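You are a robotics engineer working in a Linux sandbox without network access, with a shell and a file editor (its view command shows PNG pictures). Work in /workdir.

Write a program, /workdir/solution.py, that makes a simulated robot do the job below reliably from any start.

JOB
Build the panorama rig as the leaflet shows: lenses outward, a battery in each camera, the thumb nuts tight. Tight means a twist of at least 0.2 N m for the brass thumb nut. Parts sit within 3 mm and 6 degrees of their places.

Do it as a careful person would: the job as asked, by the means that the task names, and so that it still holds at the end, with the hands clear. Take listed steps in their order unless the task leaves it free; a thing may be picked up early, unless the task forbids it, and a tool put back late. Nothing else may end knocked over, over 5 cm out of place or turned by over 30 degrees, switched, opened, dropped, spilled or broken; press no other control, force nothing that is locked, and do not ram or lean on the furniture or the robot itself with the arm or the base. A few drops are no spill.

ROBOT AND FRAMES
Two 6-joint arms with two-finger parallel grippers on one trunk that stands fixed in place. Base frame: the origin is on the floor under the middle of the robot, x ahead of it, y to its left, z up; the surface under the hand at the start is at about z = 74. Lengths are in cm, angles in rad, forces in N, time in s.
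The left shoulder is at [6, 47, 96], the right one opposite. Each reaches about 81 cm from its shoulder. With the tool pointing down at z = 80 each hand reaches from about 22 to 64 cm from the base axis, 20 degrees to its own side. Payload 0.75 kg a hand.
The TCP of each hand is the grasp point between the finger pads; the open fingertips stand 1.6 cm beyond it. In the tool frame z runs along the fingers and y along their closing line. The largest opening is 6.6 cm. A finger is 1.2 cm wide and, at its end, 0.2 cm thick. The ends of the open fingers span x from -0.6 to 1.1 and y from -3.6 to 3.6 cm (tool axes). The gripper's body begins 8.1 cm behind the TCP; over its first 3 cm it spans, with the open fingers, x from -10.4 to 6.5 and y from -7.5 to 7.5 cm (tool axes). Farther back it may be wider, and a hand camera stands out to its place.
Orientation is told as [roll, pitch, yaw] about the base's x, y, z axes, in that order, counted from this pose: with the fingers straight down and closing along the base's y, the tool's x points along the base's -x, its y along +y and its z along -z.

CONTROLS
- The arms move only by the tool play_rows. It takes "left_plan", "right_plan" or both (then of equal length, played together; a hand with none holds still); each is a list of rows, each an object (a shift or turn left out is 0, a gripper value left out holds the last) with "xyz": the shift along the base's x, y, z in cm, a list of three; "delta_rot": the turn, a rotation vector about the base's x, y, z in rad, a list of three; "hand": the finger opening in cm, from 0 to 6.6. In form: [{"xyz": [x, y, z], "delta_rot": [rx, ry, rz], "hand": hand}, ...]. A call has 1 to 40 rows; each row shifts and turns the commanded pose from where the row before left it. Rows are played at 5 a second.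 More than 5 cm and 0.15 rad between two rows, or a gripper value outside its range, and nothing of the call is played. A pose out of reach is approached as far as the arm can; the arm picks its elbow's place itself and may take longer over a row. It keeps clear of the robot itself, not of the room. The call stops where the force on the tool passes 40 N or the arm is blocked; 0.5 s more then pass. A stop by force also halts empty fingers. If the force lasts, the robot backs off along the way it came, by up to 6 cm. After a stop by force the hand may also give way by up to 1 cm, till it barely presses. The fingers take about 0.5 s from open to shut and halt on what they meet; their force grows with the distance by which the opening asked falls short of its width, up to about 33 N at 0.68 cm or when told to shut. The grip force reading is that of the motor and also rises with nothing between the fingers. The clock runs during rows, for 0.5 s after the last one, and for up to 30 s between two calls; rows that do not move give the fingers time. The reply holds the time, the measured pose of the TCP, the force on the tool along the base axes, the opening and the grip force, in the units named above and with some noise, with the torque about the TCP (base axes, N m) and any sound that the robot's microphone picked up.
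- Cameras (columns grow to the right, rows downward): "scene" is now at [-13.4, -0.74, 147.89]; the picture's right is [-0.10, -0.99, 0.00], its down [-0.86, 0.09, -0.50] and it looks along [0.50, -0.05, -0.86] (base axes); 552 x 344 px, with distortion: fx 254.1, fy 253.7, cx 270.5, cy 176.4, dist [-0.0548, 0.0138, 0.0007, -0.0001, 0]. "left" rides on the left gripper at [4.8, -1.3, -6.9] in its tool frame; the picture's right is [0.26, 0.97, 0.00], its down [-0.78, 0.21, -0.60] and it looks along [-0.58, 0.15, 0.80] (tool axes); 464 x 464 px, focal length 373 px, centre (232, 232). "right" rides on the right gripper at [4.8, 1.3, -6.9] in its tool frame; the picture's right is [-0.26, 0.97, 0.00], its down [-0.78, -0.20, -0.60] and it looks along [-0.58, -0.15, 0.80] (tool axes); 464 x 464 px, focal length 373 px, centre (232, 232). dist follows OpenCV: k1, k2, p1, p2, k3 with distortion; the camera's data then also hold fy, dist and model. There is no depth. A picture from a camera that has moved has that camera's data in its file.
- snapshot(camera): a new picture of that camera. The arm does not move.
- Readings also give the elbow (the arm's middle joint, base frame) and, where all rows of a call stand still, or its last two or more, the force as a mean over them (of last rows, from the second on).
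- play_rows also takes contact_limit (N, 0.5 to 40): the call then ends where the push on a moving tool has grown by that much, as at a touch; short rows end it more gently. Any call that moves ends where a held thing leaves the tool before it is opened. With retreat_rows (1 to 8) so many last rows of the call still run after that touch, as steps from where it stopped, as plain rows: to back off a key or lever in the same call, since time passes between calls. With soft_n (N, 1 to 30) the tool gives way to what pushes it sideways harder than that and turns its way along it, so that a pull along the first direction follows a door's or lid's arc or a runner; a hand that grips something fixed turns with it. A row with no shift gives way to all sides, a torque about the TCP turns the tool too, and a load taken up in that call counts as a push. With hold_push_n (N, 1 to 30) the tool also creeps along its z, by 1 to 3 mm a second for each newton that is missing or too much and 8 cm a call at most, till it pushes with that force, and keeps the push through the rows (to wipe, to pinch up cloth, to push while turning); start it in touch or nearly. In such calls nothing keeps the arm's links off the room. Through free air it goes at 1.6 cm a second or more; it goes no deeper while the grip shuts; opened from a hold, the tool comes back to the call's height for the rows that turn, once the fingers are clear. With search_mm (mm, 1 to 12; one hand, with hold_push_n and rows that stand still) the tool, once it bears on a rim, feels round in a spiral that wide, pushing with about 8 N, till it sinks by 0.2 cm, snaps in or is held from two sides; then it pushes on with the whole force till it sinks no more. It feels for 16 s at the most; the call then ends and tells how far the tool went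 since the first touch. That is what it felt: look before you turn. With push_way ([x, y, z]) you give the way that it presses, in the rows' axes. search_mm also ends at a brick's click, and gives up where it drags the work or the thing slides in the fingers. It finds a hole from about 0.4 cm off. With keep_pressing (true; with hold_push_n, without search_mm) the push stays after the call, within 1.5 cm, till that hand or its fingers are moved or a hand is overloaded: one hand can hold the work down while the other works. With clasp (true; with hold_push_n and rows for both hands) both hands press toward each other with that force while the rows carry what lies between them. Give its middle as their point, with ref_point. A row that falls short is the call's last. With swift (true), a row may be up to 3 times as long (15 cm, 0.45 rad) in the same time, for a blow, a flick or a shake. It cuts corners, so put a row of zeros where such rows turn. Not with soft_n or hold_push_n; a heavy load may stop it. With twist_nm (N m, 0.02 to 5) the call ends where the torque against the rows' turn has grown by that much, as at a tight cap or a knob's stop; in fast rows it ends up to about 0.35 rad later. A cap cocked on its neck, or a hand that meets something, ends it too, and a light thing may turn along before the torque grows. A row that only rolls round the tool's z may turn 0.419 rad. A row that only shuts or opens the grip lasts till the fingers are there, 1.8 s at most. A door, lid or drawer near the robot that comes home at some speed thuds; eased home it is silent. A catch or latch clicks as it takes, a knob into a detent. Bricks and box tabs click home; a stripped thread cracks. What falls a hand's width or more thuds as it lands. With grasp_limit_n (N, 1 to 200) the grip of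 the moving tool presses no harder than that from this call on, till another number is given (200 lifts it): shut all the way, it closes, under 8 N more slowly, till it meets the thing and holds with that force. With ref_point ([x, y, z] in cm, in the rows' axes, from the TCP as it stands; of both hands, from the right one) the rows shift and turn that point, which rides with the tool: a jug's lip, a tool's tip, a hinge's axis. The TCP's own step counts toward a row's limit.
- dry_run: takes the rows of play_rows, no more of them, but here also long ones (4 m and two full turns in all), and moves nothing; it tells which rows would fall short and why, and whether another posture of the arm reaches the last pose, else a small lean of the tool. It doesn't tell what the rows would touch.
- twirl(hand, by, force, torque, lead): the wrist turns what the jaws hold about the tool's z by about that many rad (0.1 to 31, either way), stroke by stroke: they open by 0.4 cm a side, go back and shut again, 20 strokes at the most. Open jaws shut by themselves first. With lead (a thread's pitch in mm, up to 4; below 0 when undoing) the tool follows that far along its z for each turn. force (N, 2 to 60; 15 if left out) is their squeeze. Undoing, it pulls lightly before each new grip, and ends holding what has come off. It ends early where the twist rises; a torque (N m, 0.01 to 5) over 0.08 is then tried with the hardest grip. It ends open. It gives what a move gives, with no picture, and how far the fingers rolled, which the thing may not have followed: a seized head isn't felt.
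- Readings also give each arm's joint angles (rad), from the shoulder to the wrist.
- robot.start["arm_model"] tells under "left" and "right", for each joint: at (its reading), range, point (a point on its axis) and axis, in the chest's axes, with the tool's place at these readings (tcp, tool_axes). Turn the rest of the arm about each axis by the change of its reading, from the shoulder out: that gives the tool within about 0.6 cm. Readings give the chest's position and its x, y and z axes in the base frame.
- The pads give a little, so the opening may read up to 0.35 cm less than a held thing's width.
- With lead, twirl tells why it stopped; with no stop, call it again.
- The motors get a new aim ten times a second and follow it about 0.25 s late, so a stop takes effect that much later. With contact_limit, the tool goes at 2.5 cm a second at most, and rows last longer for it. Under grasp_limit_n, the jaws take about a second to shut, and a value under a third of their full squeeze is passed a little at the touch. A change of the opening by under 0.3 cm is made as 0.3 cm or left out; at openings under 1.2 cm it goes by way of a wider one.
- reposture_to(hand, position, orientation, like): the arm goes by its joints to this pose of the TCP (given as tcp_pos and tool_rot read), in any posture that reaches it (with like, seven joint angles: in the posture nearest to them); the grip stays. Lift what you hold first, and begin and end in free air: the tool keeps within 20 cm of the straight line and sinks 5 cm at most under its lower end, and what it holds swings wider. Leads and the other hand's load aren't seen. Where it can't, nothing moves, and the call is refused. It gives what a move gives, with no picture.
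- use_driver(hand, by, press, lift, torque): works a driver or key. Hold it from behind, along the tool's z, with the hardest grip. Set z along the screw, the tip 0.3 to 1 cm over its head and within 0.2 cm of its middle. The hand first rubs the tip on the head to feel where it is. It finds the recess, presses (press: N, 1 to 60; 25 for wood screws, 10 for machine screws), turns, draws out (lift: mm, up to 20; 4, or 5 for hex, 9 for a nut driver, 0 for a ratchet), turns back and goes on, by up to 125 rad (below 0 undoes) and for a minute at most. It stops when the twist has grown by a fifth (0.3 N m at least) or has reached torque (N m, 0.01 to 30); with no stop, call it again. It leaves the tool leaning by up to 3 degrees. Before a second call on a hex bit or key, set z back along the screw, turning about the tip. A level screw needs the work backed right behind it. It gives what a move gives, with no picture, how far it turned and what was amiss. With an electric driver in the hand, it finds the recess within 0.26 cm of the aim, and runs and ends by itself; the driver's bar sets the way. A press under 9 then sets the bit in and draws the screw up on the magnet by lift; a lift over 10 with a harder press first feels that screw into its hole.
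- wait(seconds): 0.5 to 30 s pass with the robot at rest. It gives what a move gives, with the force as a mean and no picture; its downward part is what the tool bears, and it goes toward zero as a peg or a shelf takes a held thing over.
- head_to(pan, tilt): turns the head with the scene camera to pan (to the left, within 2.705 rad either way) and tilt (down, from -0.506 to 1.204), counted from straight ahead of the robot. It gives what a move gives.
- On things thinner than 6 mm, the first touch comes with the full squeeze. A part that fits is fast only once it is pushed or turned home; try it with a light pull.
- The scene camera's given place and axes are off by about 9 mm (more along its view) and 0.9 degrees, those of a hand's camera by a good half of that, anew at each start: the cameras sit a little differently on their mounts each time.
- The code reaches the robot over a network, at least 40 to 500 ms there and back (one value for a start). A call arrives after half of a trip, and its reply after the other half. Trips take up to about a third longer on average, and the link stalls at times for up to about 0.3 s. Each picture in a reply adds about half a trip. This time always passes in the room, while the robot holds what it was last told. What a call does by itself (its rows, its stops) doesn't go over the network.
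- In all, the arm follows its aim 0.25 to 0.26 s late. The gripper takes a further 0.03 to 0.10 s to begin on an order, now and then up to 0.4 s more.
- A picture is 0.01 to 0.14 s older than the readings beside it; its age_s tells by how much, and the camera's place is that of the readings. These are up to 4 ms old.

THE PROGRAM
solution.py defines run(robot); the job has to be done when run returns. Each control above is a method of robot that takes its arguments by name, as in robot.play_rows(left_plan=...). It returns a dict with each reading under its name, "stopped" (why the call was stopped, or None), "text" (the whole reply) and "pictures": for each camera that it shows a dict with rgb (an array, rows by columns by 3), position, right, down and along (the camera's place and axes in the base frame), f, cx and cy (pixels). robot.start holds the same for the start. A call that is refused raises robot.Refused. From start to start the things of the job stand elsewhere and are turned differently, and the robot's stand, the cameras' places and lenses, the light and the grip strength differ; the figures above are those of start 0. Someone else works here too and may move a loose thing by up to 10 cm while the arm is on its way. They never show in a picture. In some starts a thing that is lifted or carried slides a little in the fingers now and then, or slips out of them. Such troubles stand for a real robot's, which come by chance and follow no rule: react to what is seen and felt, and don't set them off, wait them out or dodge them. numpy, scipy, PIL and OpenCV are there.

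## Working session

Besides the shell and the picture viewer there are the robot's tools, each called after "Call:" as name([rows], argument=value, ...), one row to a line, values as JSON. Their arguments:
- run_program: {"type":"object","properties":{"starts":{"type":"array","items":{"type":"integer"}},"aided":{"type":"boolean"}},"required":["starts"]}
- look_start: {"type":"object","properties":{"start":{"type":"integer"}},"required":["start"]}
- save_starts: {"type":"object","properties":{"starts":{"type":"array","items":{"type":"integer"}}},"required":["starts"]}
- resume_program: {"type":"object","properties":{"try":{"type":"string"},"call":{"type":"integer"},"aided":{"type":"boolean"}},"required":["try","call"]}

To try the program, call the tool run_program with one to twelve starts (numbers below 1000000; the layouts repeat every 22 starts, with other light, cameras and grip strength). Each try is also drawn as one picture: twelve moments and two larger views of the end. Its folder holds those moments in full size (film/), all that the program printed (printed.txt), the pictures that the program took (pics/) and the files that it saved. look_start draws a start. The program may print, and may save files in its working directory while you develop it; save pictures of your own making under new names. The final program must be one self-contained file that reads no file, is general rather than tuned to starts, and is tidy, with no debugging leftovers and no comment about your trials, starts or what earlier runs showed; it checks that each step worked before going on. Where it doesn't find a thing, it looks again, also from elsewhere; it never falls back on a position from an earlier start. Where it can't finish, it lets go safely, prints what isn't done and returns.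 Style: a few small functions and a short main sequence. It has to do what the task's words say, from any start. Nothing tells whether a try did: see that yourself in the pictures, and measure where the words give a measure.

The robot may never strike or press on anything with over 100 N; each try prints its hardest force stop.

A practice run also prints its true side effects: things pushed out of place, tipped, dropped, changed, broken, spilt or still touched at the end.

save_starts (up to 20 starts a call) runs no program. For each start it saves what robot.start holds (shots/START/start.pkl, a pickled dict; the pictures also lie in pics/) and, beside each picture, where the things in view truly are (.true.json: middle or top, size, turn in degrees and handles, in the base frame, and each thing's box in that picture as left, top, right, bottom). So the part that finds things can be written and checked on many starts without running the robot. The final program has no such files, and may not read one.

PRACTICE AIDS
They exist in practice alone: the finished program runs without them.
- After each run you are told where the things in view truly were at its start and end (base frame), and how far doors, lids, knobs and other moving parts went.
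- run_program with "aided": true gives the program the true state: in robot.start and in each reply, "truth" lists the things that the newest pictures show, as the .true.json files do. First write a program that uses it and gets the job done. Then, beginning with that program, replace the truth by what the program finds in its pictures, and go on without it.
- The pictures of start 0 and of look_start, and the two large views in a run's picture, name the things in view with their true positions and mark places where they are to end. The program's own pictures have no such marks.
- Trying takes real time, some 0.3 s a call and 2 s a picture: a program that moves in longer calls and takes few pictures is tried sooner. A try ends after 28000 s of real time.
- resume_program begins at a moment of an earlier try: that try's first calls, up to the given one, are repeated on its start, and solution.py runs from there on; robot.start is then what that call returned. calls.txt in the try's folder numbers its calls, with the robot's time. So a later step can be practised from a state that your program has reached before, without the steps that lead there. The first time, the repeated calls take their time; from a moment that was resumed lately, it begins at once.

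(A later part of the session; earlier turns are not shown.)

```bash
cd /workdir && cat src/f_world.py src/g_plan.py
```

```text
# ---------------------------------------------------------------- what stands where

QUARTERS = [turn(X * k * PI / 2) for k in range(4)]
HALF_CIRCLE = np.arange(0, PI, PI / 15)
# For each kind: how many there are, its least brightness in its own colour mix, the turns that look alike from above,
# and the ways it may rest (attitude, height of its origin, height of its telling edges above that, yaws to try).
LOOSE = {
    PLATE: (1, 0.25, [UPRIGHT], [(UPRIGHT, 0.3, 0.48, np.arange(0, 2 * PI / 3, 0.07))]),
    CAMERA: (6, -0.5, HALF_TURNS, [(UPRIGHT, 3.5, 3.1, HALF_CIRCLE), (FLAT, 1.3, 0.9, HALF_CIRCLE),
                                   (SIDEWAYS, 2.3, 1.9, HALF_CIRCLE)]),
    BATTERY: (6, 0.17, QUARTERS, [(UPRIGHT, 1.9, 1.55, HALF_CIRCLE), (FLAT, 0.5, 0.45, HALF_CIRCLE)]),
    NUT: (3, 0.22, [UPRIGHT, INVERTED], [(UPRIGHT, 1.0, 0.45, [0])]),
}


SURE = {PLATE: 0.7, CAMERA: 0.72, BATTERY: 0.55, NUT: 0.6}
RESTING = (0.6, 0.6, 0.12, 0.03, 0.03, 0.2)


def sight_base(view, guess, others=(), reach=0, yaws=(0,)):
    """The base as this view alone shows it: its pose in the camera, and the weights of that pose's errors."""
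    if not view.holds(view.project(guess[:3, 3])[0], 20):
        return None
    fit = Fit(BASE, nudge([view], BASE, guess, others, reach, yaws) if reach else guess, [view], others, (6, 4, 3, 2, 2))
    if fit.support < 0.55 or fit.hits < 90:
        return None
    tool = inv(fit.pose) @ view.tool
    lever = np.block([[tool[:3, :3], cross(tool[:3, 3], tool[:3, :3].T).T], [np.zeros((3, 3)), tool[:3, :3]]])
    spread = lever @ np.diag(np.repeat([0.012, 0.0008], 3) ** 2) @ lever.T + 0.5 * np.linalg.inv(fit.information)
    return view, inv(view.pose) @ fit.pose, np.linalg.cholesky(np.linalg.inv(spread)).T


def calibrate(arms, sightings):
    """Finds both arms' errors from sightings of the base, which stands level on the mat. Returns its pose."""
    def misses(x):
        for arm, errors in zip(arms, x[3:].reshape(2, 18)):
            arm.correct(errors * ERROR_SPREAD)
        base = level(*x[:2], MAT_TOP, x[2])
        return np.array([weights @ pose_step(inv(view.arm.tool_at(view.q) @ view.arm.mount @ seen) @ base)
                         for view, seen, weights in sightings])

    first = sightings[0][0].pose @ sightings[0][1]
    x = np.r_[first[:2, 3], yaw_of(first), np.concatenate([arm.errors / ERROR_SPREAD for arm in arms])]
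    trust = np.ones((len(sightings), 1))
    for _ in range(4):
        x = least_squares(lambda x: np.r_[x[3:], (trust * misses(x)).ravel()], x, max_nfev=3).x
        sizes = np.linalg.norm(misses(x), axis=1, keepdims=True)
        trust = 1 / np.sqrt(1 + (sizes / max(4, 1.5 * np.median(sizes))) ** 4)
    return level(*x[:2], MAT_TOP, x[2])


def spot_base(views):
    """A first pose of the base, from the single view that shows it best."""
    finds = [(*hunt([view], BASE, UPRIGHT, MAT_TOP, FLOOR_OF_BASE, [0], 1)[0], view) for view in views]
    for _, guess, view in sorted(finds, key=lambda find: -find[0])[:5]:
        sighting = sight_base(view, guess, (), 8, np.arange(0, 2 * PI / 3, 0.05))
        if sighting:
            pose = view.pose @ sighting[1]
            return level(*pose[:2, 3], MAT_TOP, yaw_of(pose))
    return None


def find_fixtures(views, base):
    """The mat, the leaflet behind it, and the tray and the stand on it."""
    def best(shape, z, top, yaws, where):
        fits = [Fit(shape, guess, views, [base], spread=(1, 1, 0.05, 0.01, 0.01, 0.1))
                for _, guess in hunt(views, shape, UPRIGHT, z, top, yaws, 3, where)]
        return Thing(shape, max(fits, key=lambda fit: fit.merit).pose)

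    yaws = np.linspace(-0.14, 0.14, 15)
    mat = best(MAT, MAT_TOP, 0, yaws, 1.0)
    return [mat, best(LEAFLET, TABLE + 0.3, 0, np.arange(-0.6, 0.6, 0.02), inside(mat.pose, (18, -25), (45, 25))),
            best(TRAY, MAT_TOP, 1.6, yaws, inside(mat.pose, -MAT_HALF, MAT_HALF)),
            best(STAND, MAT_TOP, 1.0, yaws, inside(mat.pose, -MAT_HALF, MAT_HALF))]


def nearest_views(views, at, count=7):
    seeing = [v for v in views if v.holds(v.project(at)[0], 15) and v.project(at)[1] > 3
              and not hidden(v.eye, at[None], v.fingers)[0]]
    return sorted(seeing, key=lambda v: norm(v.eye - at))[:count]


def levelled(shape, pose):
    """The nearest pose that rests flat on the mat or the table."""
    k = np.abs(pose[2, :3]).argmax()
    flat = shift(pose[:3, 3]) @ turn(cross(pose[:3, k] * np.sign(pose[2, k]), Z)) @ rot_only(pose)
    lowest = apply(flat, shape.points)[:, 2].min()
    return shift(Z * (min(TABLE, MAT_TOP, key=lambda z: abs(z - lowest)) - lowest)) @ flat


def best_fit(shape, guesses, *args):
    return max((Fit(shape, guess, *args) for guess in guesses), key=lambda fit: fit.merit)


def identify(shape, guess, views, others):
    """The best fit near a guess, among all turns that look alike."""
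    views, (_, _, twins, _) = nearest_views(views, guess[:3, 3]), LOOSE[shape]
    if not views:
        return Fit(shape, guess, views)
    yaws = [0] if shape in (NUT, PLATE) else np.arange(0, PI, PI / 12)
    fit = best_fit(shape, [guess, nudge(views[:5], shape, guess, others, 24, yaws)], views, others, (12, 8, 5))
    if fit.support < 0.3:
        return fit
    for _ in range(2):
        fit = best_fit(shape, [fit.pose @ twin for twin in twins], views, others, (8, 5, 3, 2))
    flat = Fit(shape, levelled(shape, fit.pose), views, others, (4, 3, 2), RESTING)
    return flat if flat.support > 0.9 * fit.support else fit


def find_loose(shape, views, others, wanted, where):
    """Up to so many things of a kind that are not among the others."""
    _, least, _, rests = LOOSE[shape]
    others, guesses, found = list(others), [], []
    for rest, z, top, yaws in rests:
        likeness = mosaic(views, TABLE + 0.4 + z, lambda view, flat: flat(np.float32(view.channel(shape.colour) > least)))
        likeness = cv2.GaussianBlur(likeness, (0, 0), 0.3 * min(shape.size, 3) / CELL)
        guesses += hunt(views, shape, rest, TABLE + 0.4 + z, top, yaws, wanted + 6, where * likeness)
    for score, guess in sorted(guesses, key=lambda find: -find[0]):
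        sure = [Thing(shape, fit.pose) for fit in found if fit.support > SURE[shape]]
        if len(sure) < wanted and all(norm((t.at - guess[:3, 3])[:2]) > shape.size * 0.7 for t in others + sure if t.shape is shape):
            found.append(identify(shape, guess, views, others + sure))
            found[-1].score=score #DEV
    things = []
    for fit in sorted(found, key=lambda fit: -fit.support):
        thing = Thing(shape, fit.pose)
        free = all(distance(thing.points(), moved(t.pose, t.shape.solids)) > -0.4
                   for t in things + others if norm(t.at - thing.at) < 12)
        if free and fit.support>.33: log('   ',shape.name,fit.pose[:3,3],round(fit.support,2),fit.count,round(fit.score,2)) #DEV
        if fit.support > 0.44 and free and thing.points()[:, 2].min() > TABLE - 1:
            things.append(thing)
    return things[:wanted]



# ---------------------------------------------------------------- planning

PAD = np.array([0.35, 0, 0.6])
GAP, LOOK = 1.4, 7.0  # how much wider than a thing the fingers open, and from how far back the hand looks at it
MARGINS, MARGIN_COSTS = (0.3, 0.6, 1.0, 2.0), (np.inf, 2.0, 0.7, 0.2, 0.0)


class Relief:
    """The heights of the mat and the things on the table, grown by each of the margins."""

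    def __init__(self, mat, things):
        self.floor = np.where(inside(mat.pose, -MAT_HALF - 0.3, MAT_HALF + 0.3), MAT_TOP, TABLE)
        self.tops = np.float32(np.where(inside(mat.pose, (-99, -99), (99, WALL_Y)), 99, PLATFORM_TOP * (PLACES[..., 0] < 18)))
        boxes = np.vstack([apply(thing.pose, thing.shape.corners) for thing in things])
        for box in boxes[np.argsort(boxes[..., 2].max(1))]:
            hull = cv2.convexHull(np.int32((box[:, 1::-1] - CORNER[::-1]) / CELL * 8))
            cv2.fillConvexPoly(self.tops, hull, float(box[:, 2].max()), shift=3)
        discs = [np.uint8(np.hypot(*np.mgrid[-8:9, -8:9]) * CELL <= margin) for margin in MARGINS]
        self.maps = np.stack([np.maximum(self.floor + 0.12, cv2.dilate(self.tops, disc) + margin / 2)
                              for disc, margin in zip(discs, MARGINS)], -1).astype(np.float32)

    def depths(self, poses, points):
        """For each pose and margin, how deep the points that it carries dip into the relief."""
        world = np.float32(poses[:, :3, :3]) @ np.float32(points.T) + np.float32(poses[:, :3, 3:])
        i, j = (np.clip((world[:, k] - CORNER[k]) / CELL + 0.5, 0, CELLS[k] - 1).astype(int) for k in range(2))
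        return (self.maps[i, j] - world[:, 2, :, None]).max(1)

    def room(self):
        """The map of the distances to the nearest thing."""
        return cv2.distanceTransform(np.uint8(self.tops == 0), cv2.DIST_L2, 5) * CELL


class Grips:
    """The tool's poses on a kind of thing, with the widths between the fingers and a cost for each."""

    def __init__(self, rows, twins=(UPRIGHT,)):
        rows = [(twin @ pose, width, cost) for twin in twins for pose, width, cost in rows]
        self.poses, self.widths, self.costs = (np.array(column) for column in zip(*rows))


def pinches(point, axis, width, backs=(0,), cost=0.0):
    """Grips from all round a closing axis, with the pads at a point or so far back from it."""
    rows = []
    for angle, y, back in itertools.product(np.arange(24) * PI / 12, (axis, -axis), backs):
        z, T = np.cos(angle) * np.roll(axis, 1) + np.sin(angle) * np.roll(axis, 2), shift(point)
        T[:3, :3] = np.transpose([cross(y, z), y, z])
        rows.append((T @ shift(-PAD - Z * back), width, cost + 0.4 * back))
    return rows


def spins(count, whole=2 * PI):
    return [turn(Z * whole * k / count) for k in range(count)]


GRIPS = {
    BASE: Grips([(pocket @ shift(Z * 2.12) @ turn(X * s * lean) @ turn(Z * s * PI / 2) @ DOWN @ shift(-PAD), 3.18, lean)
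                 for pocket, s in zip(POCKETS, (1, -1)) for lean in (0.25, 0.35, 0.45, 0.51)], spins(3)),
    CAMERA: Grips(pinches((0.3, 0.4, 1.55), X, 3.1) + pinches(0 * Z, Y, 4.6, (0, 0.5)) + pinches(1.8 * Z, Y, 4.6)),
    BATTERY: Grips(pinches(1.05 * Z, X, 1.1) + pinches(0 * Z, X, 1.1, cost=0.1)
                   + pinches(0 * Z, Y, 3.2, (0, 0.65, 0.9)) + pinches(0 * Z, Z, 3.4, (0, 0.65, 0.9))),
    TUBE: Grips(pinches(2.8 * Z, X, 1.4) + pinches(1.6 * Z, X, 1.4, (0.5, 0.8)), spins(8, PI)),
    PLATE: Grips(pinches(2.0 * Z, X, 2.8), spins(12, PI)),
    NUT: Grips(pinches(0 * Z, X, 2.6, (0.15, 0.65)), spins(8, PI)),
}


def grip_costs(arm, grips, poses, relief, upright=1.0):
    """For each pose of a thing and each grip, the cost of having the open hand there; infinite where it cannot be."""
    tools = np.reshape(poses, (-1, 1, 4, 4)) @ grips.poses
    leans = np.arccos(np.clip(-tools[..., 2, 2], -1, 1))
    costs, able = np.full(leans.shape, np.inf), leans < 1.25
    able[able] = arm.reaches(tools[able], 0.02) & arm.reaches(tools[able] @ shift(-Z * LOOK), -0.08)
    for width in np.unique(grips.widths):
        pairs, points = np.argwhere(able & (grips.widths == width)), hand_points(min(width + GAP, WIDE))
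        for k in range(0, len(pairs), 400):
            some = tuple(pairs[k:k + 400].T)
            clear = (relief.depths(tools[some], points) < 0).sum(1)
            costs[some] = 1 + np.take(MARGIN_COSTS, clear) + ~arm.reaches(tools[some], 0.1)
    return costs + upright * leans * (0.5 + leans) + grips.costs


def route(arms, grips, starts, stops, goals, relief, fitter=None):
    """The cheapest way for one of some things to one of the goals, with regrasps at the stops.

    `starts` pairs each thing with the relief around it. Only the `fitter`, if given, may end the way, and it
    should not lean there. Returns the first leg: thing, arm, grip, pose, and the goal's number if it ends at one.
    """
    def at_goals(arm):
        return grip_costs(arm, grips, goals, relief, 12.0 if fitter else 1.0) + (np.inf if fitter not in (None, arm) else 0)

    poses, first = [*goals, *stops], len(goals)
    costs = np.array([np.vstack([at_goals(arm), grip_costs(arm, grips, stops, relief)]) for arm in arms])
    to_go = np.r_[np.zeros(first), np.full(len(stops), np.inf)]
    for _ in range(4):
        onward = (costs + to_go[:, None]).min(1, keepdims=True)
        to_go[first:] = 2 + (costs + onward).min((0, 2))[first:]
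    totals = np.array([[grip_costs(arm, grips, [thing.pose], around_it) for arm in arms]
                       for thing, around_it in starts]) + costs + to_go[:, None]
    start, arm, place, grip = np.unravel_index(totals.argmin(), totals.shape)
    log('route',starts[0][0].shape.name,totals.min((1,2,3))) #DEV
    if np.isfinite(totals.min()):
        return starts[start][0], arms[arm], grip, poses[place], place if place < first else None
    return None
```

```bash
cd /workdir && cat src/h_skills.py src/i_job.py
```

```text
# ---------------------------------------------------------------- the bench: moving, looking, picking and putting

HOMES = {'left': level(30, 38, 100) @ DOWN, 'right': level(30, -38, 100) @ DOWN}
OVERVIEW = {'right': [(37, -46), (60, -46), (59, -19), (35, -16)], 'left': [(35, 32), (60, 33), (62, 10), (36, 8)]}
BASE_VIEWS = [(22, -2.5, 0.6, 0), (26, -1.5, 0, 0.35), (24, -1.5, 0.3, -0.3), (28, 0, -0.2, 0), (24, 1.5, 0.3, 0.3),
              (26, 1.5, 0, -0.35), (22, 2.5, 0.6, 0)]


class Stuck(Exception):
    pass


class Bench:
    def __init__(self, robot):
        self.left, self.right = self.arms = [Arm(robot, side) for side in SHOULDERS]
        self.mat, self.base, self.things = None, None, []

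    def others(self, *skipped):
        return [thing for thing in self.things if thing not in skipped]

    def all(self, shape, fitted=False):
        return [thing for thing in self.things if thing.shape is shape and thing.fitted == fitted]

    def relief(self, *skipped):
        return Relief(self.mat, self.others(*skipped))

    def travel(self, arm, goal, opening=None):
        """Up, across and down to the goal, no higher than the things on the way ask."""
        for other in self.arms:
            if other is not arm and norm((other.tool - HOMES[other.side])[:3, 3]) > 5 and goal is not HOMES[arm.side]:
                self.travel(other, HOMES[other.side])
        start, end = arm.tool, arm.joints_for(goal)
        count = int(max(np.abs(end - arm.q).max() / 0.11, norm((goal - start)[:3, 3]) / 1.5)) + 2
        poses = np.array([arm.tool_at(q) for q in np.linspace(arm.q, end, count)])
        points = hand_points(max(arm.opening, opening or 0))
        if arm.load:
            points = np.vstack([points, apply(arm.hold, arm.load.shape.points)])
        lowest = (poses[:, 2, :3] @ points.T).min(1) + poses[:, 2, 3]
        needs = 88 - lowest
        if self.mat:
            needs = np.maximum(self.relief(arm.load).depths(poses, points)[:, -1] + 0.6, MAT_TOP + 1.6 - lowest)
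        needs = np.max([np.r_[needs[1:], 0], needs, np.r_[0, needs[:-1]]], 0)
        heights = np.minimum(np.maximum.accumulate(needs), np.maximum.accumulate(needs[::-1])[::-1])
        if heights[0] > 0.3 and not arm.follow([arm.raised(start, h) for h in np.arange(heights[0], 0, -1.5)[::-1]], 1.5):
            return False
        if arm.adrift:
            arm.fix_aim()
        if not arm.follow([arm.raised(T, h) for T, h in zip(poses, heights)][1:], opening=opening):
            return False
        return heights[-1] < 0.1 or arm.follow([arm.raised(goal, h) for h in np.arange(0, heights[-1], 1.5)[::-1]], 1.5)

    def views_of(self, arm, target, ways):
        """Pictures of a place, each from a distance and with a spin, lean and sway of the tool."""
        goals = [arm.viewpoint(np.array(target), *way) for way in ways]
        return [arm.snap() for goal in goals if goal is not None and self.travel(arm, goal, WIDE)]

    def overview(self, arm, spins=(-1.9, 0, 1.9)):
        return [view for k, place in enumerate(OVERVIEW[arm.side])
                for view in self.views_of(arm, (*place, 76), [(32, spin) for spin in spins[::1 - 2 * (k % 2)]])]

    def survey(self):
        """Calibrates the arms on the base and finds everything on the table."""
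        views, base = [], None
        for arm in self.right, self.left:
            views += self.overview(arm)
            base = spot_base(views) if base is None else base
            if base is None:
                raise Stuck('the base was not found')
            views += self.views_of(arm, base[:3, 3] + Z, BASE_VIEWS)
        self.views = views  #DEV
        for reach in (40, 0):
            sightings = [sight_base(view, base, (), reach, np.linspace(-0.12, 0.12, 7)) for view in views]
            base = calibrate(self.arms, [sighting for sighting in sightings if sighting])
            for view in views:
                view.locate()
        self.base = Thing(BASE, base)
        self.mat, self.leaflet, tray, self.stand = find_fixtures(views, self.base)
        self.things = [self.base, self.leaflet, tray, self.stand]
        self.things += [Thing(TUBE, self.stand.pose @ shift([0, y, 4.75])) for y in (-5, 0, 5)]
        self.find(views)

    def find(self, views):
        """Adds the missing things that these views show."""
        table = inside(self.mat.pose, (-21, -61), (45, 61)) & ~inside(self.leaflet.pose, (0, -22), (40, 22))
        for shape, (count, *_) in LOOSE.items():
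            missing = count - sum(thing.shape is shape for thing in self.things)
            if missing:
                self.things += find_loose(shape, views, self.things, missing, table)

    def search(self, place):
        """Looks for what is missing: near a place first, then all over the table."""
        near = min(self.arms, key=lambda arm: norm(arm.shoulder - place))
        rounds = [lambda: self.views_of(near, (*place[:2], 76), [(28, spin) for spin in (-2, -0.7, 0.7, 2)]),
                  lambda: self.overview(near), lambda: self.overview(self.arms[near is self.left])]
        views = []
        for more in rounds:
            views += more()
            self.find(views)
            if all(sum(thing.shape is shape for thing in self.things) == LOOSE[shape][0] for shape in LOOSE):
                return

    def lose(self, thing):
        log('LOST',thing.shape.name,thing.at) #DEV
        self.things.remove(thing)
        self.search(thing.at)

    def refit(self, thing, view, spread=RESTING, reach=20):
        """Corrects a thing's pose from one view, if that shows it."""
        others = self.others(thing)
        guesses = [thing.pose] + [nudge([view], thing.shape, thing.pose, others, reach)] * (reach > 0)
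        fit = max((Fit(thing.shape, guess, [view], others, (8, 5, 3, 2, 2), spread) for guess in guesses),
                  key=lambda fit: fit.merit)
        log('  refit',thing.shape.name,'%.2f'%fit.support,fit.count,(fit.pose-thing.pose)[:3,3],np.degrees(rotvec(fit.pose@inv(thing.pose)))); show(view,[(thing.shape,fit.pose)],others) #DEV
        if fit.support > 0.45:
            thing.pose = fit.pose
        return fit.support > 0.45

    def holding(self, arm, view=None):
        """Whether the load is still between the fingers; a view also corrects how it lies there."""
        thing = arm.load
        if arm.opening < arm.width - 0.45:
            arm.load = None
            arm.jaws(arm.width + GAP)
            self.lose(thing)
            return False
        if view:
            guesses = [thing.pose, nudge([view], thing.shape, thing.pose, (), 24)]
            fit = max((Fit(thing.shape, guess, [view], (), (12, 8, 5, 3, 2, 2), (0.4, 0.12, 0.4, 0.02, 0.12, 0.02), view.tool)
                       for guess in guesses), key=lambda fit: fit.merit)
            log('  hold',thing.shape.name,'%.2f'%fit.support,fit.count,(inv(view.tool)@fit.pose-arm.hold)[:3,3],np.degrees(rotvec(inv(view.tool)@fit.pose@inv(arm.hold))),arm.opening); show(view,[(thing.shape,fit.pose)],[]) #DEV
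            if fit.support > 0.4:
                thing.pose, arm.hold = fit.pose, inv(view.tool) @ fit.pose
        return True

    def pick(self, arm, thing, grip):
        grips, before = GRIPS[thing.shape], thing.pose
        on_thing, width = grips.poses[grip], grips.widths[grip]
        if not self.travel(arm, thing.pose @ on_thing @ shift(-Z * LOOK), width + GAP):
            return False
        if not self.refit(thing, arm.snap()):
            self.lose(thing)
            return False
        if norm((thing.pose - before)[:3, 3]) > 0.7:
            return False
        goal = thing.pose @ on_thing
        arm.line(goal @ shift(-Z * 2.5))
        arm.settle(goal @ shift(-Z * 2.5), Z, 0.2, 3)
        arm.line(goal, 1.0, start=goal @ shift(-Z * 2.5))
        arm.settle(goal, Z, 0.25, 2)
        off = apply(inv(goal) @ arm.tool, PAD) - PAD
        arm.jaws(0)
        log('  shut',thing.shape.name,arm.side,off,arm.opening,width,'lean %.0f'%np.degrees(np.arccos(-goal[2,2]))) #DEV
        if abs(arm.opening - width + 0.1) > 0.4:
            self.let_go(arm, width)
            return False
        arm.load, arm.width, arm.hold = thing, width, shift(-off * [1, 0, 1]) @ inv(on_thing)
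        if thing.shape is TUBE: arm.line(shift(Z*8)@arm.tool,1.0); show(arm.snap(),[(TUBE,thing.pose)],[])
        return True

    def let_go(self, arm, width):
        arm.load = None
        arm.jaws(width + GAP)
        arm.line(arm.tool @ shift(-Z * LOOK), 1.5)

    def carry(self, arm, pose):
        """Takes the load to a pose. Returns a view from there, or None if it was lost on the way."""
        for _ in range(2):
            arrived = self.travel(arm, pose @ inv(arm.hold))
            if not self.holding(arm):
                return None
            if arrived:
                break
        view = arm.snap()
        self.holding(arm, view)
        return view

    def put(self, arm, pose):
        thing = arm.load
        if self.carry(arm, shift(Z * 1.8) @ pose):
            goal = pose @ inv(arm.hold)
            arm.line(shift(Z * 0.7) @ goal, 1.0)
            arm.line(shift(Z * -0.3) @ goal, 0.5, learn=False)
            log('  down',(thing.pose-pose)[:3,3]) #DEV
            self.let_go(arm, arm.width)
            thing.pose = shift((thing.at - pose[:3, 3]) * [1, 1, 0]) @ pose
            if not self.refit(thing, arm.snap()):
                self.lose(thing)

    def spots(self, shape, shunned=None):
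        """Free flat places for a thing: where both arms reach it, and where each one does so best."""
        relief, foot = self.relief(), min(shape.size, 3.0)
        room = relief.room()
        if shunned is not None:
            room = np.minimum(room, np.linalg.norm(PLACES - shunned[:2, 3], axis=-1) - 10.5)
        flat = inside(self.mat.pose, foot - MAT_HALF, MAT_HALF - foot) | ~inside(self.mat.pose, -MAT_HALF - shape.size - 1, MAT_HALF + shape.size + 1)
        free = flat & inside(self.mat.pose, (-14, -53), (40, 53)) & (room > shape.size + 0.8)
        left, right = (np.linalg.norm(PLACES - arm.shoulder[:2], axis=-1) for arm in self.arms)
        wishes = left + 5 * np.maximum(right - 55, 0), np.abs(right - 45) / 2, np.abs(left - 48) / 2
        cells = [np.unravel_index(np.where(free, wish - 1.5 * np.minimum(room, shape.size + 4), np.inf).argmin(), CELLS)
                 for wish in wishes]
        return [np.r_[PLACES[cell], relief.floor[cell]] for cell in cells if free[cell]]

    def fetch(self, things, goals, fitter=None, shunned=None):
        """One leg of the way of one of the things to one of the goals. At the last leg, the thing stays in the hand,
        and the arm and the goal's number are returned."""
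        shape = things[0].shape
        starts = [(thing, self.relief(thing)) for thing in things]
        stops = resting(shape, self.spots(shape, shunned), STABLE[shape])
        leg = route(self.arms, GRIPS[shape], starts, stops, goals, self.relief(*things[:shape is BASE]), fitter)
        if leg is None:
            raise Stuck(f'no way was found to take the {shape.name}')
        thing, arm, grip, pose, goal = leg
        log('leg',shape.name,thing.at,arm.side,'->',pose[:3,3],goal) #DEV
        if not self.pick(arm, thing, grip):
            return None, None
        if goal is None:
            self.put(arm, pose)
            return None, None
        return arm, goal


STABLE = {BASE: [], CAMERA: [UPRIGHT, inv(FLAT), SIDEWAYS, inv(SIDEWAYS)], BATTERY: [UPRIGHT, FLAT, SIDEWAYS],
          TUBE: [UPRIGHT], PLATE: [UPRIGHT], NUT: [UPRIGHT, SIDEWAYS]}


def resting(shape, spots, attitudes):
    return [shift(spot - Z * apply(attitude, shape.points)[:, 2].min()) @ spin @ attitude
            for spot in spots for attitude in attitudes for spin in spins(12)]


# ---------------------------------------------------------------- the job

def choose_site(bench):
    """Where on the mat the right hand reaches all of the base from straight above, with the least in the way."""
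    loose = [thing for thing in bench.things if thing.shape in LOOSE and thing.shape is not TUBE]
    way = bench.right.shoulder[:2] - PLACES
    cost = np.maximum(np.linalg.norm(way, axis=-1) - 47, 0) ** 2 / 2 - 0.3 * np.minimum(bench.relief(bench.base, *loose).room(), 13)
    cost += 99 * (bench.relief(bench.base, *loose).room() < 10.6) + 99 * ~inside(bench.mat.pose, 8 - MAT_HALF, MAT_HALF - 8)
    blocks = [Relief(bench.mat, [thing]).room() < 10.6 for thing in loose]
    cell = np.unravel_index((cost + 2 * np.sum(blocks, 0)).argmin(), CELLS)
    site = level(*PLACES[cell], MAT_TOP, np.arctan2(*way[cell][::-1]) - PI / 6)
    return site, [thing for thing, block in zip(loose, blocks) if block[cell]]


def bring_base_near(bench):
    for _ in range(16):
        site, blockers = choose_site(bench)
        log('site',site[:3,3],norm((site[:3,3]-bench.right.shoulder)[:2]),[t.shape.name for t in blockers]) #DEV
        if norm((bench.base.at - bench.right.shoulder)[:2]) < norm((site[:3, 3] - bench.right.shoulder)[:2]) + 1.2:
            return
        if blockers:
            goals = resting(blockers[0].shape, bench.spots(blockers[0].shape, site)[:2], [UPRIGHT])
        else:
            goals = [site @ spin for spin in spins(3)]
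        arm, goal = bench.fetch(blockers[:1] or [bench.base], goals, shunned=site)
        if arm:
            bench.put(arm, goals[goal])
    raise Stuck('the base could not be brought within reach')


# For each kind: its host, its seats there, the turns that sit alike, how far it goes in, and how far above its seat
# the fingers let it go.
FITS = {
    CAMERA: (BASE, [pocket @ shift(Z * 4.3) for pocket in POCKETS], [UPRIGHT], 1.05, 0),
    BATTERY: (CAMERA, [shift(Z * 2.5)], spins(2), 2.5, 1.1),
    TUBE: (BASE, [post @ shift(Z * 4.625) for post in POSTS], [s @ f for s in spins(8) for f in (UPRIGHT, INVERTED)], 9.425, 1.6),
    PLATE: (BASE, [level(0, 0, 8.375, PI / 6)], spins(3), 1.925, 0),
    NUT: (BASE, [post @ shift(Z * 9.855) for post in POSTS], spins(8), 1.445, 1.3),
}
FIXED = (0.2, 0.2, 0.12, 0.006, 0.006, 0.02)


def free_seats(bench, shape):
    hosts = [bench.base] if FITS[shape][0] is BASE else bench.all(FITS[shape][0], True)
    return [(host, seat) for host in hosts for seat in FITS[shape][1]
            if all(norm(thing.at - (host.pose @ seat)[:3, 3]) > 1.5 for thing in bench.all(shape, True))]


def install(bench, shape):
    _, _, twins, _, short = FITS[shape]
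    for _ in range(40):
        seats = [(host, seat @ twin) for host, seat in free_seats(bench, shape) for twin in twins]
        if not seats:
            return
        if not bench.all(shape):
            bench.search(bench.base.at)
            continue
        arm, k = bench.fetch(bench.all(shape), [shift(Z * short) @ host.pose @ seat for host, seat in seats], bench.right)
        if arm:
            insert(bench, arm, *seats[k])
        mark_state(bench) #DEV
    raise Stuck(f'not every {shape.name} is in its place')


def insert(bench, arm, host, seat):
    thing = arm.load
    depth, short = FITS[thing.shape][3:]
    view = bench.carry(arm, shift(Z * (depth + 2)) @ host.pose @ seat)
    if view is None:
        return
    bench.refit(host, view, FIXED, 0)
    home = host.pose @ seat
    tip = apply(arm.hold @ inv(rot_only(home)), Z * apply(rot_only(home), thing.shape.points)[:, 2].min())
    mouth = apply(home @ inv(arm.hold), tip) + Z * depth

    def above(height):
        return shift(Z * height) @ home @ inv(arm.hold)

    def off(): return (apply(arm.tool,tip)-mouth)*10
    def note(tag): log('   ',tag,'off mm',off(),'rot',np.degrees(rotvec(thing.pose@inv(home))),'F',arm.reply['right_ft_force'],arm.reply['stopped'])
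    for attempt in range(4):
        arm.line(above(depth + 0.4), 1.0)
        arm.settle(above(depth + 0.4), tip, 0.12, 5); note('ready')
        arm.line(above(depth - 0.7), 0.4, start=above(depth+.4), learn=False); note('peck')
        if off()[2] < -3.5: break
        if attempt==1:
            arm.play([],rest=3,hold_push_n=6,search_mm=4,push_way=[0,0,-1]); arm.lose_aim(); note('search'); log(arm.reply['text'].split('left_tcp_pos')[0],arm.reply['text'].split('head pan')[1])
            if off()[2] < -3.5: break
    if thing.shape is NUT:
        mark_state(bench); raise Stuck('nut')
    arm.sink((thing.at-home[:3,3])[2]-short+0.3); note('down')
    bench.let_go(arm, arm.width)
    thing.pose = home
    if bench.refit(thing, arm.snap(), (0.2, 0.2, 0.6, 0.03, 0.03, 0.05), 0):
        thing.fitted = True
```

```bash
cd /workdir && for f in dev/tail0.py dev/x5.py dev/x6.py dev/x7.py dev/u.py dev/f1.py dev/f2.py dev/t6.py dev/q2.py dev/build.py dev/mont.py dev/fake.py; do echo "#### $f"; cat $f; done; ls runs | tr '\n' ' '
```

```text
#### dev/tail0.py


import pickle,time,io
np.set_printoptions(precision=2,suppress=True,linewidth=200)
_out=open('log.txt','w')
def log(*a): print('[%d]'%Counted.n,*a,file=_out,flush=True)
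class Counted:
    n=0
    def __init__(s,r): s.r=r; s.start=r.start; s.Refused=r.Refused
    def __getattr__(s,k):
        f=getattr(s.r,k)
        def g(**kw):
            Counted.n+=1; return f(**kw)
        return g
def dump(bench,name):
    class P(pickle.Pickler):
        def persistent_id(s,o):
            if isinstance(o,Shape): return o.name.upper()
            if isinstance(o,Counted): return 'robot'
            if isinstance(o,type) and o in(Bench,Arm,Thing,View): return o.__name__
            if isinstance(o,dict) and 'text' in o and 'pictures' in o: return ('d',{k:v for k,v in o.items() if k!='pictures'})
    for v in getattr(bench,'views',[]): v.channels={}
    P(open(name,'wb'),2).dump((Counted.n,bench))
def undump(name,robot):
    class U(pickle.Unpickler):
        def persistent_load(s,k): return robot if k=='robot' else k[1] if isinstance(k,tuple) else globals()[k]
    Counted.n,b=U(open(name,'rb')).load(); return b
import os
def show(view,items,others):
    os.makedirs('ov',exist_ok=True); im=cv2.resize(view.rgb[...,::-1],None,fx=2,fy=2,interpolation=cv2.INTER_CUBIC)
    for shape,pose in items:
        _,_,u,_,_=showing(view,shape,pose,screens(view,pose[:3,3],shape.size,others))
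        for p in u: cv2.circle(im,tuple((((p+.5)*2-.5)*8).round().astype(int)),10,(0,0,255),-1,cv2.LINE_AA,3)
    cv2.imwrite('ov/%04d_%s.jpg'%(Counted.n,items[0][0].name),im,[1,85])
def mark_state(b): dump(b,'s%d.pkl'%Counted.n); log('=== STATE',Counted.n,b.right.reply['time'])
#### dev/x5.py
def run(robot):
    robot=Counted(robot); b=Bench(robot)
    b.survey(); dump(b,'survey.pkl'); del b.views
    log({sh.name:len(b.all(sh)) for sh in LOOSE}); mark_state(b)
#### dev/x6.py
def run(robot):
    robot=Counted(robot); b=undump('/workdir/runs/016_start1/s498.pkl',robot)
    try:
        install(b,TUBE)
        install(b,PLATE)
        install(b,NUT)
    except Stuck as e: log(e)
#### dev/x7.py
def run(robot):
    robot=Counted(robot); b=undump('/workdir/runs/017_start1/s581.pkl',robot); a=b.right; nut=a.load
    home=min((h.pose@s for h,s in free_seats(b,NUT)),key=lambda T:norm(T[:3,3]-nut.at))
    def note(t): log(t,'off',(apply(a.tool,Z*.75)-home[:3,3])*10,'q6 %.3f'%a.q[5],'F',a.reply['right_ft_force'],'T',a.reply['right_torque'][2],a.opening,a.reply['right_grip_force'],a.reply['stopped'] or '',a.reply['text'].split('stops so far')[-1].strip()[28:])
    def look():
        v=a.snap(); f=max((Fit(NUT,g,[v],(),(12,8,5,3,2),(.15,.15,.15,.02,.02,.01)) for g in(nut.pose,nudge(v,NUT,nut.pose,(),40))),key=lambda f:f.merit); log('      fit %.2f'%f.support,(f.pose-home)[:3,3]*10); show(v,[(NUT,f.pose)],[]); nut.pose=f.pose
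    def roll(by,pace=.14,down=0,**o):
        n=int(np.ceil(abs(by)/pace)); ch=a.joints_for(shift(-Z*down)@a.tool)-a.q; ch[5]+=by
        return a.play([a.aim+ch*k/n for k in range(1,n+1)],**o)
    a.sink(0.3); a.load=None; a.jaws(3.8); note('open'); nut.pose=shift(Z*.5)@home
    for k in range(9):
        roll(-2.75-a.q[5],.4); look()
        G=shift(nut.at)@turn(Z*yaw_of(a.tool@DOWN))@DOWN@shift([-.15,0,-.75])
        a.settle(G,Z,.12,3); note('centred')
        a.jaws(0); note('shut')
        ok=roll(5.45,.14,.09,twist_nm=.15); note('turned')
        if not ok: break
        a.jaws(3.8)
    a.play([],rest=5); note('rest')
    for k in range(10): roll(.03); note('tight')
    a.jaws(3.8); note('open'); a.play([],rest=5); note('rest'); look()
    a.line(a.tool@shift(-Z*2)); a.fix_aim()
    a.follow([np.r_[a.q[:5],0]]); look(); G=shift(nut.at)@turn(Z*yaw_of(a.tool@DOWN))@DOWN@shift([-.3,0,-.75]); a.line(G); a.settle(G,Z,.12,3)
    for k in range(4): roll(-.03); note('free')
    a.jaws(0)
    for k in range(18): roll(-.03); note('undo')
    a.jaws(3.8); a.line(a.tool@shift(-Z*7)); v=a.snap(); b.refit(b.all(PLATE,True)[0],v)
#### dev/u.py
# offline helpers on dumped states
import sys; sys.path.insert(0,'/workdir/dev')
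import build,pickle,time,json,os,glob
os.chdir('/tmp'); exec(build.source()); exec(open('/workdir/dev/tail0.py').read()); os.chdir('/workdir'); log=print
from mont import mont
cv2.setNumThreads(1)
def sv(s):
    f=sorted(glob.glob(f'/workdir/runs/*_start{s}/survey.pkl'))[-1]; return undump(f,None)
def draw(v,things,sc=1):
    im=cv2.resize(v.rgb[...,::-1],None,fx=sc,fy=sc)
    for t in things:
        _,_,u,_,_=showing(v,t.shape,t.pose,screens(v,t.at,t.shape.size,[o for o in things if o is not t and o.shape is not MAT]))
        for p in u: cv2.circle(im,tuple((((p+.5)*sc-.5)*8).round().astype(int)),6,(0,0,255),-1,cv2.LINE_AA,3)
    return im
def tic(m,t=[time.process_time()]): print('  [%s %.1fs]'%(m,time.process_time()-t[0])); t[0]=time.process_time()
def truth(s): return json.load(open(f'/workdir/shots/{s}/pics/000_scene.true.json'))['things']
def onplane(v,px,z):
    r=v.pose[:3,:3]@np.r_[np.array(px)-v.centre,v.f]; return v.eye+r*(z-v.eye[2])/r[2]
#### dev/f1.py
from u import *
import u
def mid(t): return apply(t.pose,(t.shape.points.min(0)+t.shape.points.max(0))/2)
def alltruth(s):
    out=[]
    for c in('scene','left','right'):
        for t in json.load(open(f'/workdir/shots/{s}/pics/000_{c}.true.json'))['things']:
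            if not any(o['name']==t['name'] and norm(np.subtract(o['centre'],t['centre']))<.3 for o in out): out.append(t)
    return out
NAMES={'rig camera':CAMERA,'teal battery':BATTERY,'blue top plate':PLATE,'brass thumb nut':NUT}
def report(b,s):
    print('== start',s,'mat',b.mat.at[:2],'base',b.base.at[:2],{sh.name:len(b.all(sh)) for sh in LOOSE})
    for t in alltruth(s):
        sh=NAMES.get(t['name'])
        if not sh: continue
        m=min(b.all(sh),key=lambda x:norm(mid(x)-t['centre']),default=None)
        if m is None or norm(mid(m)-t['centre'])>1.5+(sh is PLATE): print('   MISS',sh.name,t['centre'],'tilt',t['tilt'],'yaw',t['yaw']); continue
        tilt=np.degrees(np.arccos(m.pose[2,2])); dy=(np.degrees(yaw_of(m.pose))+90-t['yaw']+180)%360-180
        if abs(tilt-t['tilt'])>6 or (sh is CAMERA and tilt<30 and abs(dy)>6): print('   WRONG',sh.name,t['centre'],'tilt',t['tilt'],round(tilt),'dyaw',round(dy))
    print('   odd:',[(t.shape.name[:3],*t.at[:2].round().astype(int).tolist(),round(np.degrees(np.arccos(t.pose[2,2])))) for t in b.things if t.shape in LOOSE and (t.pose[2,2]<.99 or t.at[0]>62 or t.shape is NUT)])
if __name__=='__main__':
  for s in sys.argv[1:]:
    b=sv(s); report(b,s)
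#### dev/f2.py
from f1 import *
import u
for s in sys.argv[1:]:
    b=sv(s); b.things=[t for t in b.things if t.shape not in LOOSE or t.shape is TUBE]; L=[]
    u.log=lambda *a:L.append(a); t0=time.process_time()
    b.find(b.views); report(b,s)
    print('   %.0fs'%(time.process_time()-t0),' '.join(n[:3]+':'+','.join('%d'%(100*a[3]) for a in L if a[1]==n) for n in('plate','camera','battery','nut')))
    del b.views; dump(b,f'/workdir/dev/w{s}.pkl')
#### dev/t6.py
from t2 import *
arms,views,B=ready('009',sys.argv[1])
class R: start=pickle.load(open(f'/workdir/shots/0/start.pkl','rb'))
b=Bench(R); b.left,b.right=b.arms=arms
b.base=Thing(BASE,B); b.mat,b.leaflet,tray,b.stand=find_fixtures(views,b.base); b.things=[b.base,b.leaflet,tray,b.stand]+[Thing(TUBE,b.stand.pose@shift([0,y,4.75])) for y in(-5,0,5)]
log=lambda *a:0
b.find(views); log=print; tic('find')
def pick(arm,thing,grip):
    arm.load=thing; T=thing.pose@GRIPS[thing.shape].poses[grip]; print('  lean',np.degrees(np.arccos(-T[2,2])).round()); tic('plan'); return True
def put(arm,pose): arm.load.pose=pose; arm.load=None
b.pick,b.put=pick,put
bring_base_near(b)
#### dev/q2.py
from u import *
def crops(b,at,n=6,half=5.5):
    out=[]
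    for v in nearest_views(b.views,np.array(at),n):
        im=draw(v,[t for t in b.things if norm(t.at-at)<3.5],2); p,d=v.project(np.array(at)); r=half*v.f/d*2
        M=np.array([[115/r,0,115-p[0]*2*115/r],[0,115/r,115-p[1]*2*115/r]]); out.append(cv2.warpAffine(im,M,(230,230)))
    return out+[np.zeros((230,230,3),np.uint8)]*(n-len(out))
if __name__=='__main__':
  ims=[]
  for s,at,h in((12,(50.1,43.2,75.5),6),(12,(77,-26,77),8),(14,(28.9,37.6,75.5),6),(11,(51.9,43.7,75.5),6),(15,(39.3,35.3,75.7),5)):
    b=sv(s); b.things=undump(f'dev/w{s}.pkl',None).things; ims+=crops(b,at,6,h)
  mont(ims,'view/a.png',6,1)
#### dev/build.py
import sys,glob
def source(): return ''.join(open(f).read() for f in sorted(glob.glob('/workdir/src/*.py')))
if __name__=='__main__':
    s=source()+''.join(open(f).read() for f in sys.argv[1:])
    compile(s,'solution.py','exec'); open('/workdir/solution.py','w').write(s); print(len(s.splitlines()),'lines')
#### dev/mont.py
import sys,cv2,numpy as np
def mont(files,out,cols=3,scale=1.0,crop=None,label=True):
    ims=[]
    for f in files:
        im=cv2.imread(f) if isinstance(f,str) else f
        if crop: im=im[crop[1]:crop[3],crop[0]:crop[2]]
        im=cv2.resize(im,None,fx=scale,fy=scale,interpolation=cv2.INTER_CUBIC)
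        if label and isinstance(f,str): cv2.putText(im,f[-28:],(3,14),0,0.45,(0,255,255),1)
        ims.append(im)
    h=max(i.shape[0] for i in ims); w=max(i.shape[1] for i in ims)
    rows=(len(ims)+cols-1)//cols
    M=np.zeros((rows*h,cols*w,3),np.uint8)
    for k,i in enumerate(ims): M[k//cols*h:k//cols*h+i.shape[0],k%cols*w:k%cols*w+i.shape[1]]=i
    cv2.imwrite(out,M)
if __name__=='__main__':
    mont(sys.argv[4:],sys.argv[1],int(sys.argv[2]),float(sys.argv[3]))
#### dev/fake.py
# kinematic stand-in for smoke tests
import sys; sys.path.insert(0,'/workdir/dev')
import pickle,os
os.chdir('/tmp'); exec(open('/workdir/solution.py').read())
class R:
    Refused=ValueError
    start=pickle.load(open('/workdir/shots/0/start.pkl','rb'))
    def __init__(s): s.r=dict(s.start); s.r['stopped']=None; s.rows=0
    def T(s,h):
        r,p,y=s.r[h+'_tool_rot']; return shift(s.r[h+'_tcp_pos'])@turn(Z*y)@turn(Y*p)@turn(X*r)
    def set(s,h,T): s.r[h+'_tcp_pos']=T[:3,3].tolist(); s.r[h+'_tool_rot']=[np.arctan2(T[2,1],T[2,2]),-np.arcsin(T[2,0]),yaw_of(T)]
    def play_rows(s,**k):
        for h in('left','right'):
            for row in k.get(h+'_plan',[]):
                assert norm(row.get('xyz',[0]))<=5 and norm(row.get('delta_rot',[0]))<=.15,row
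                T=s.T(h); U=turn(row.get('delta_rot',[0,0,0]))@T; U[:3,3]=T[:3,3]+row.get('xyz',[0,0,0]); s.set(h,U); s.rows+=1
                if 'hand' in row: s.r[h+'_opening']=row['hand']
        return dict(s.r)
    def reposture_to(s,hand,position,orientation,like): s.r[hand+'_tcp_pos']=position; s.r[hand+'_tool_rot']=orientation; return dict(s.r)
    def snapshot(s,camera): return s.start
if __name__=='__main__':
    r=R(); b=Bench(Counted(r))
    for a in b.arms: print(len(b.overview(a)),r.rows,Counted.n,a.tool[:3,3]); print(len(b.views_of(a,(52,-6,76),BASE_VIEWS)),r.rows)
    dump(b,'/tmp/t.pkl'); print(undump('/tmp/t.pkl',r).arms); print(len(hand_points(3)),{k.name:len(g.poses) for k,g in GRIPS.items()})
002_start1 003_start0 004_start0 005_start0 006_start0 006_start15 006_start18 007_start0 007_start15 007_start4 008_start0 008_start13 009_start0 009_start13 009_start2 009_start4 010_start0 011_start0 012_start0 013_start0 013_start13 013_start6 014_start0 015_start1 015_start2 015_start3 015_start4 015_start5 015_start7 015_start8 015_start9 016_start1 017_start1 018_start1 019_start1 020_start1 021_start10 021_start11 021_start12 021_start14 021_start15 021_start16 021_start17 021_start18 021_start19 
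```

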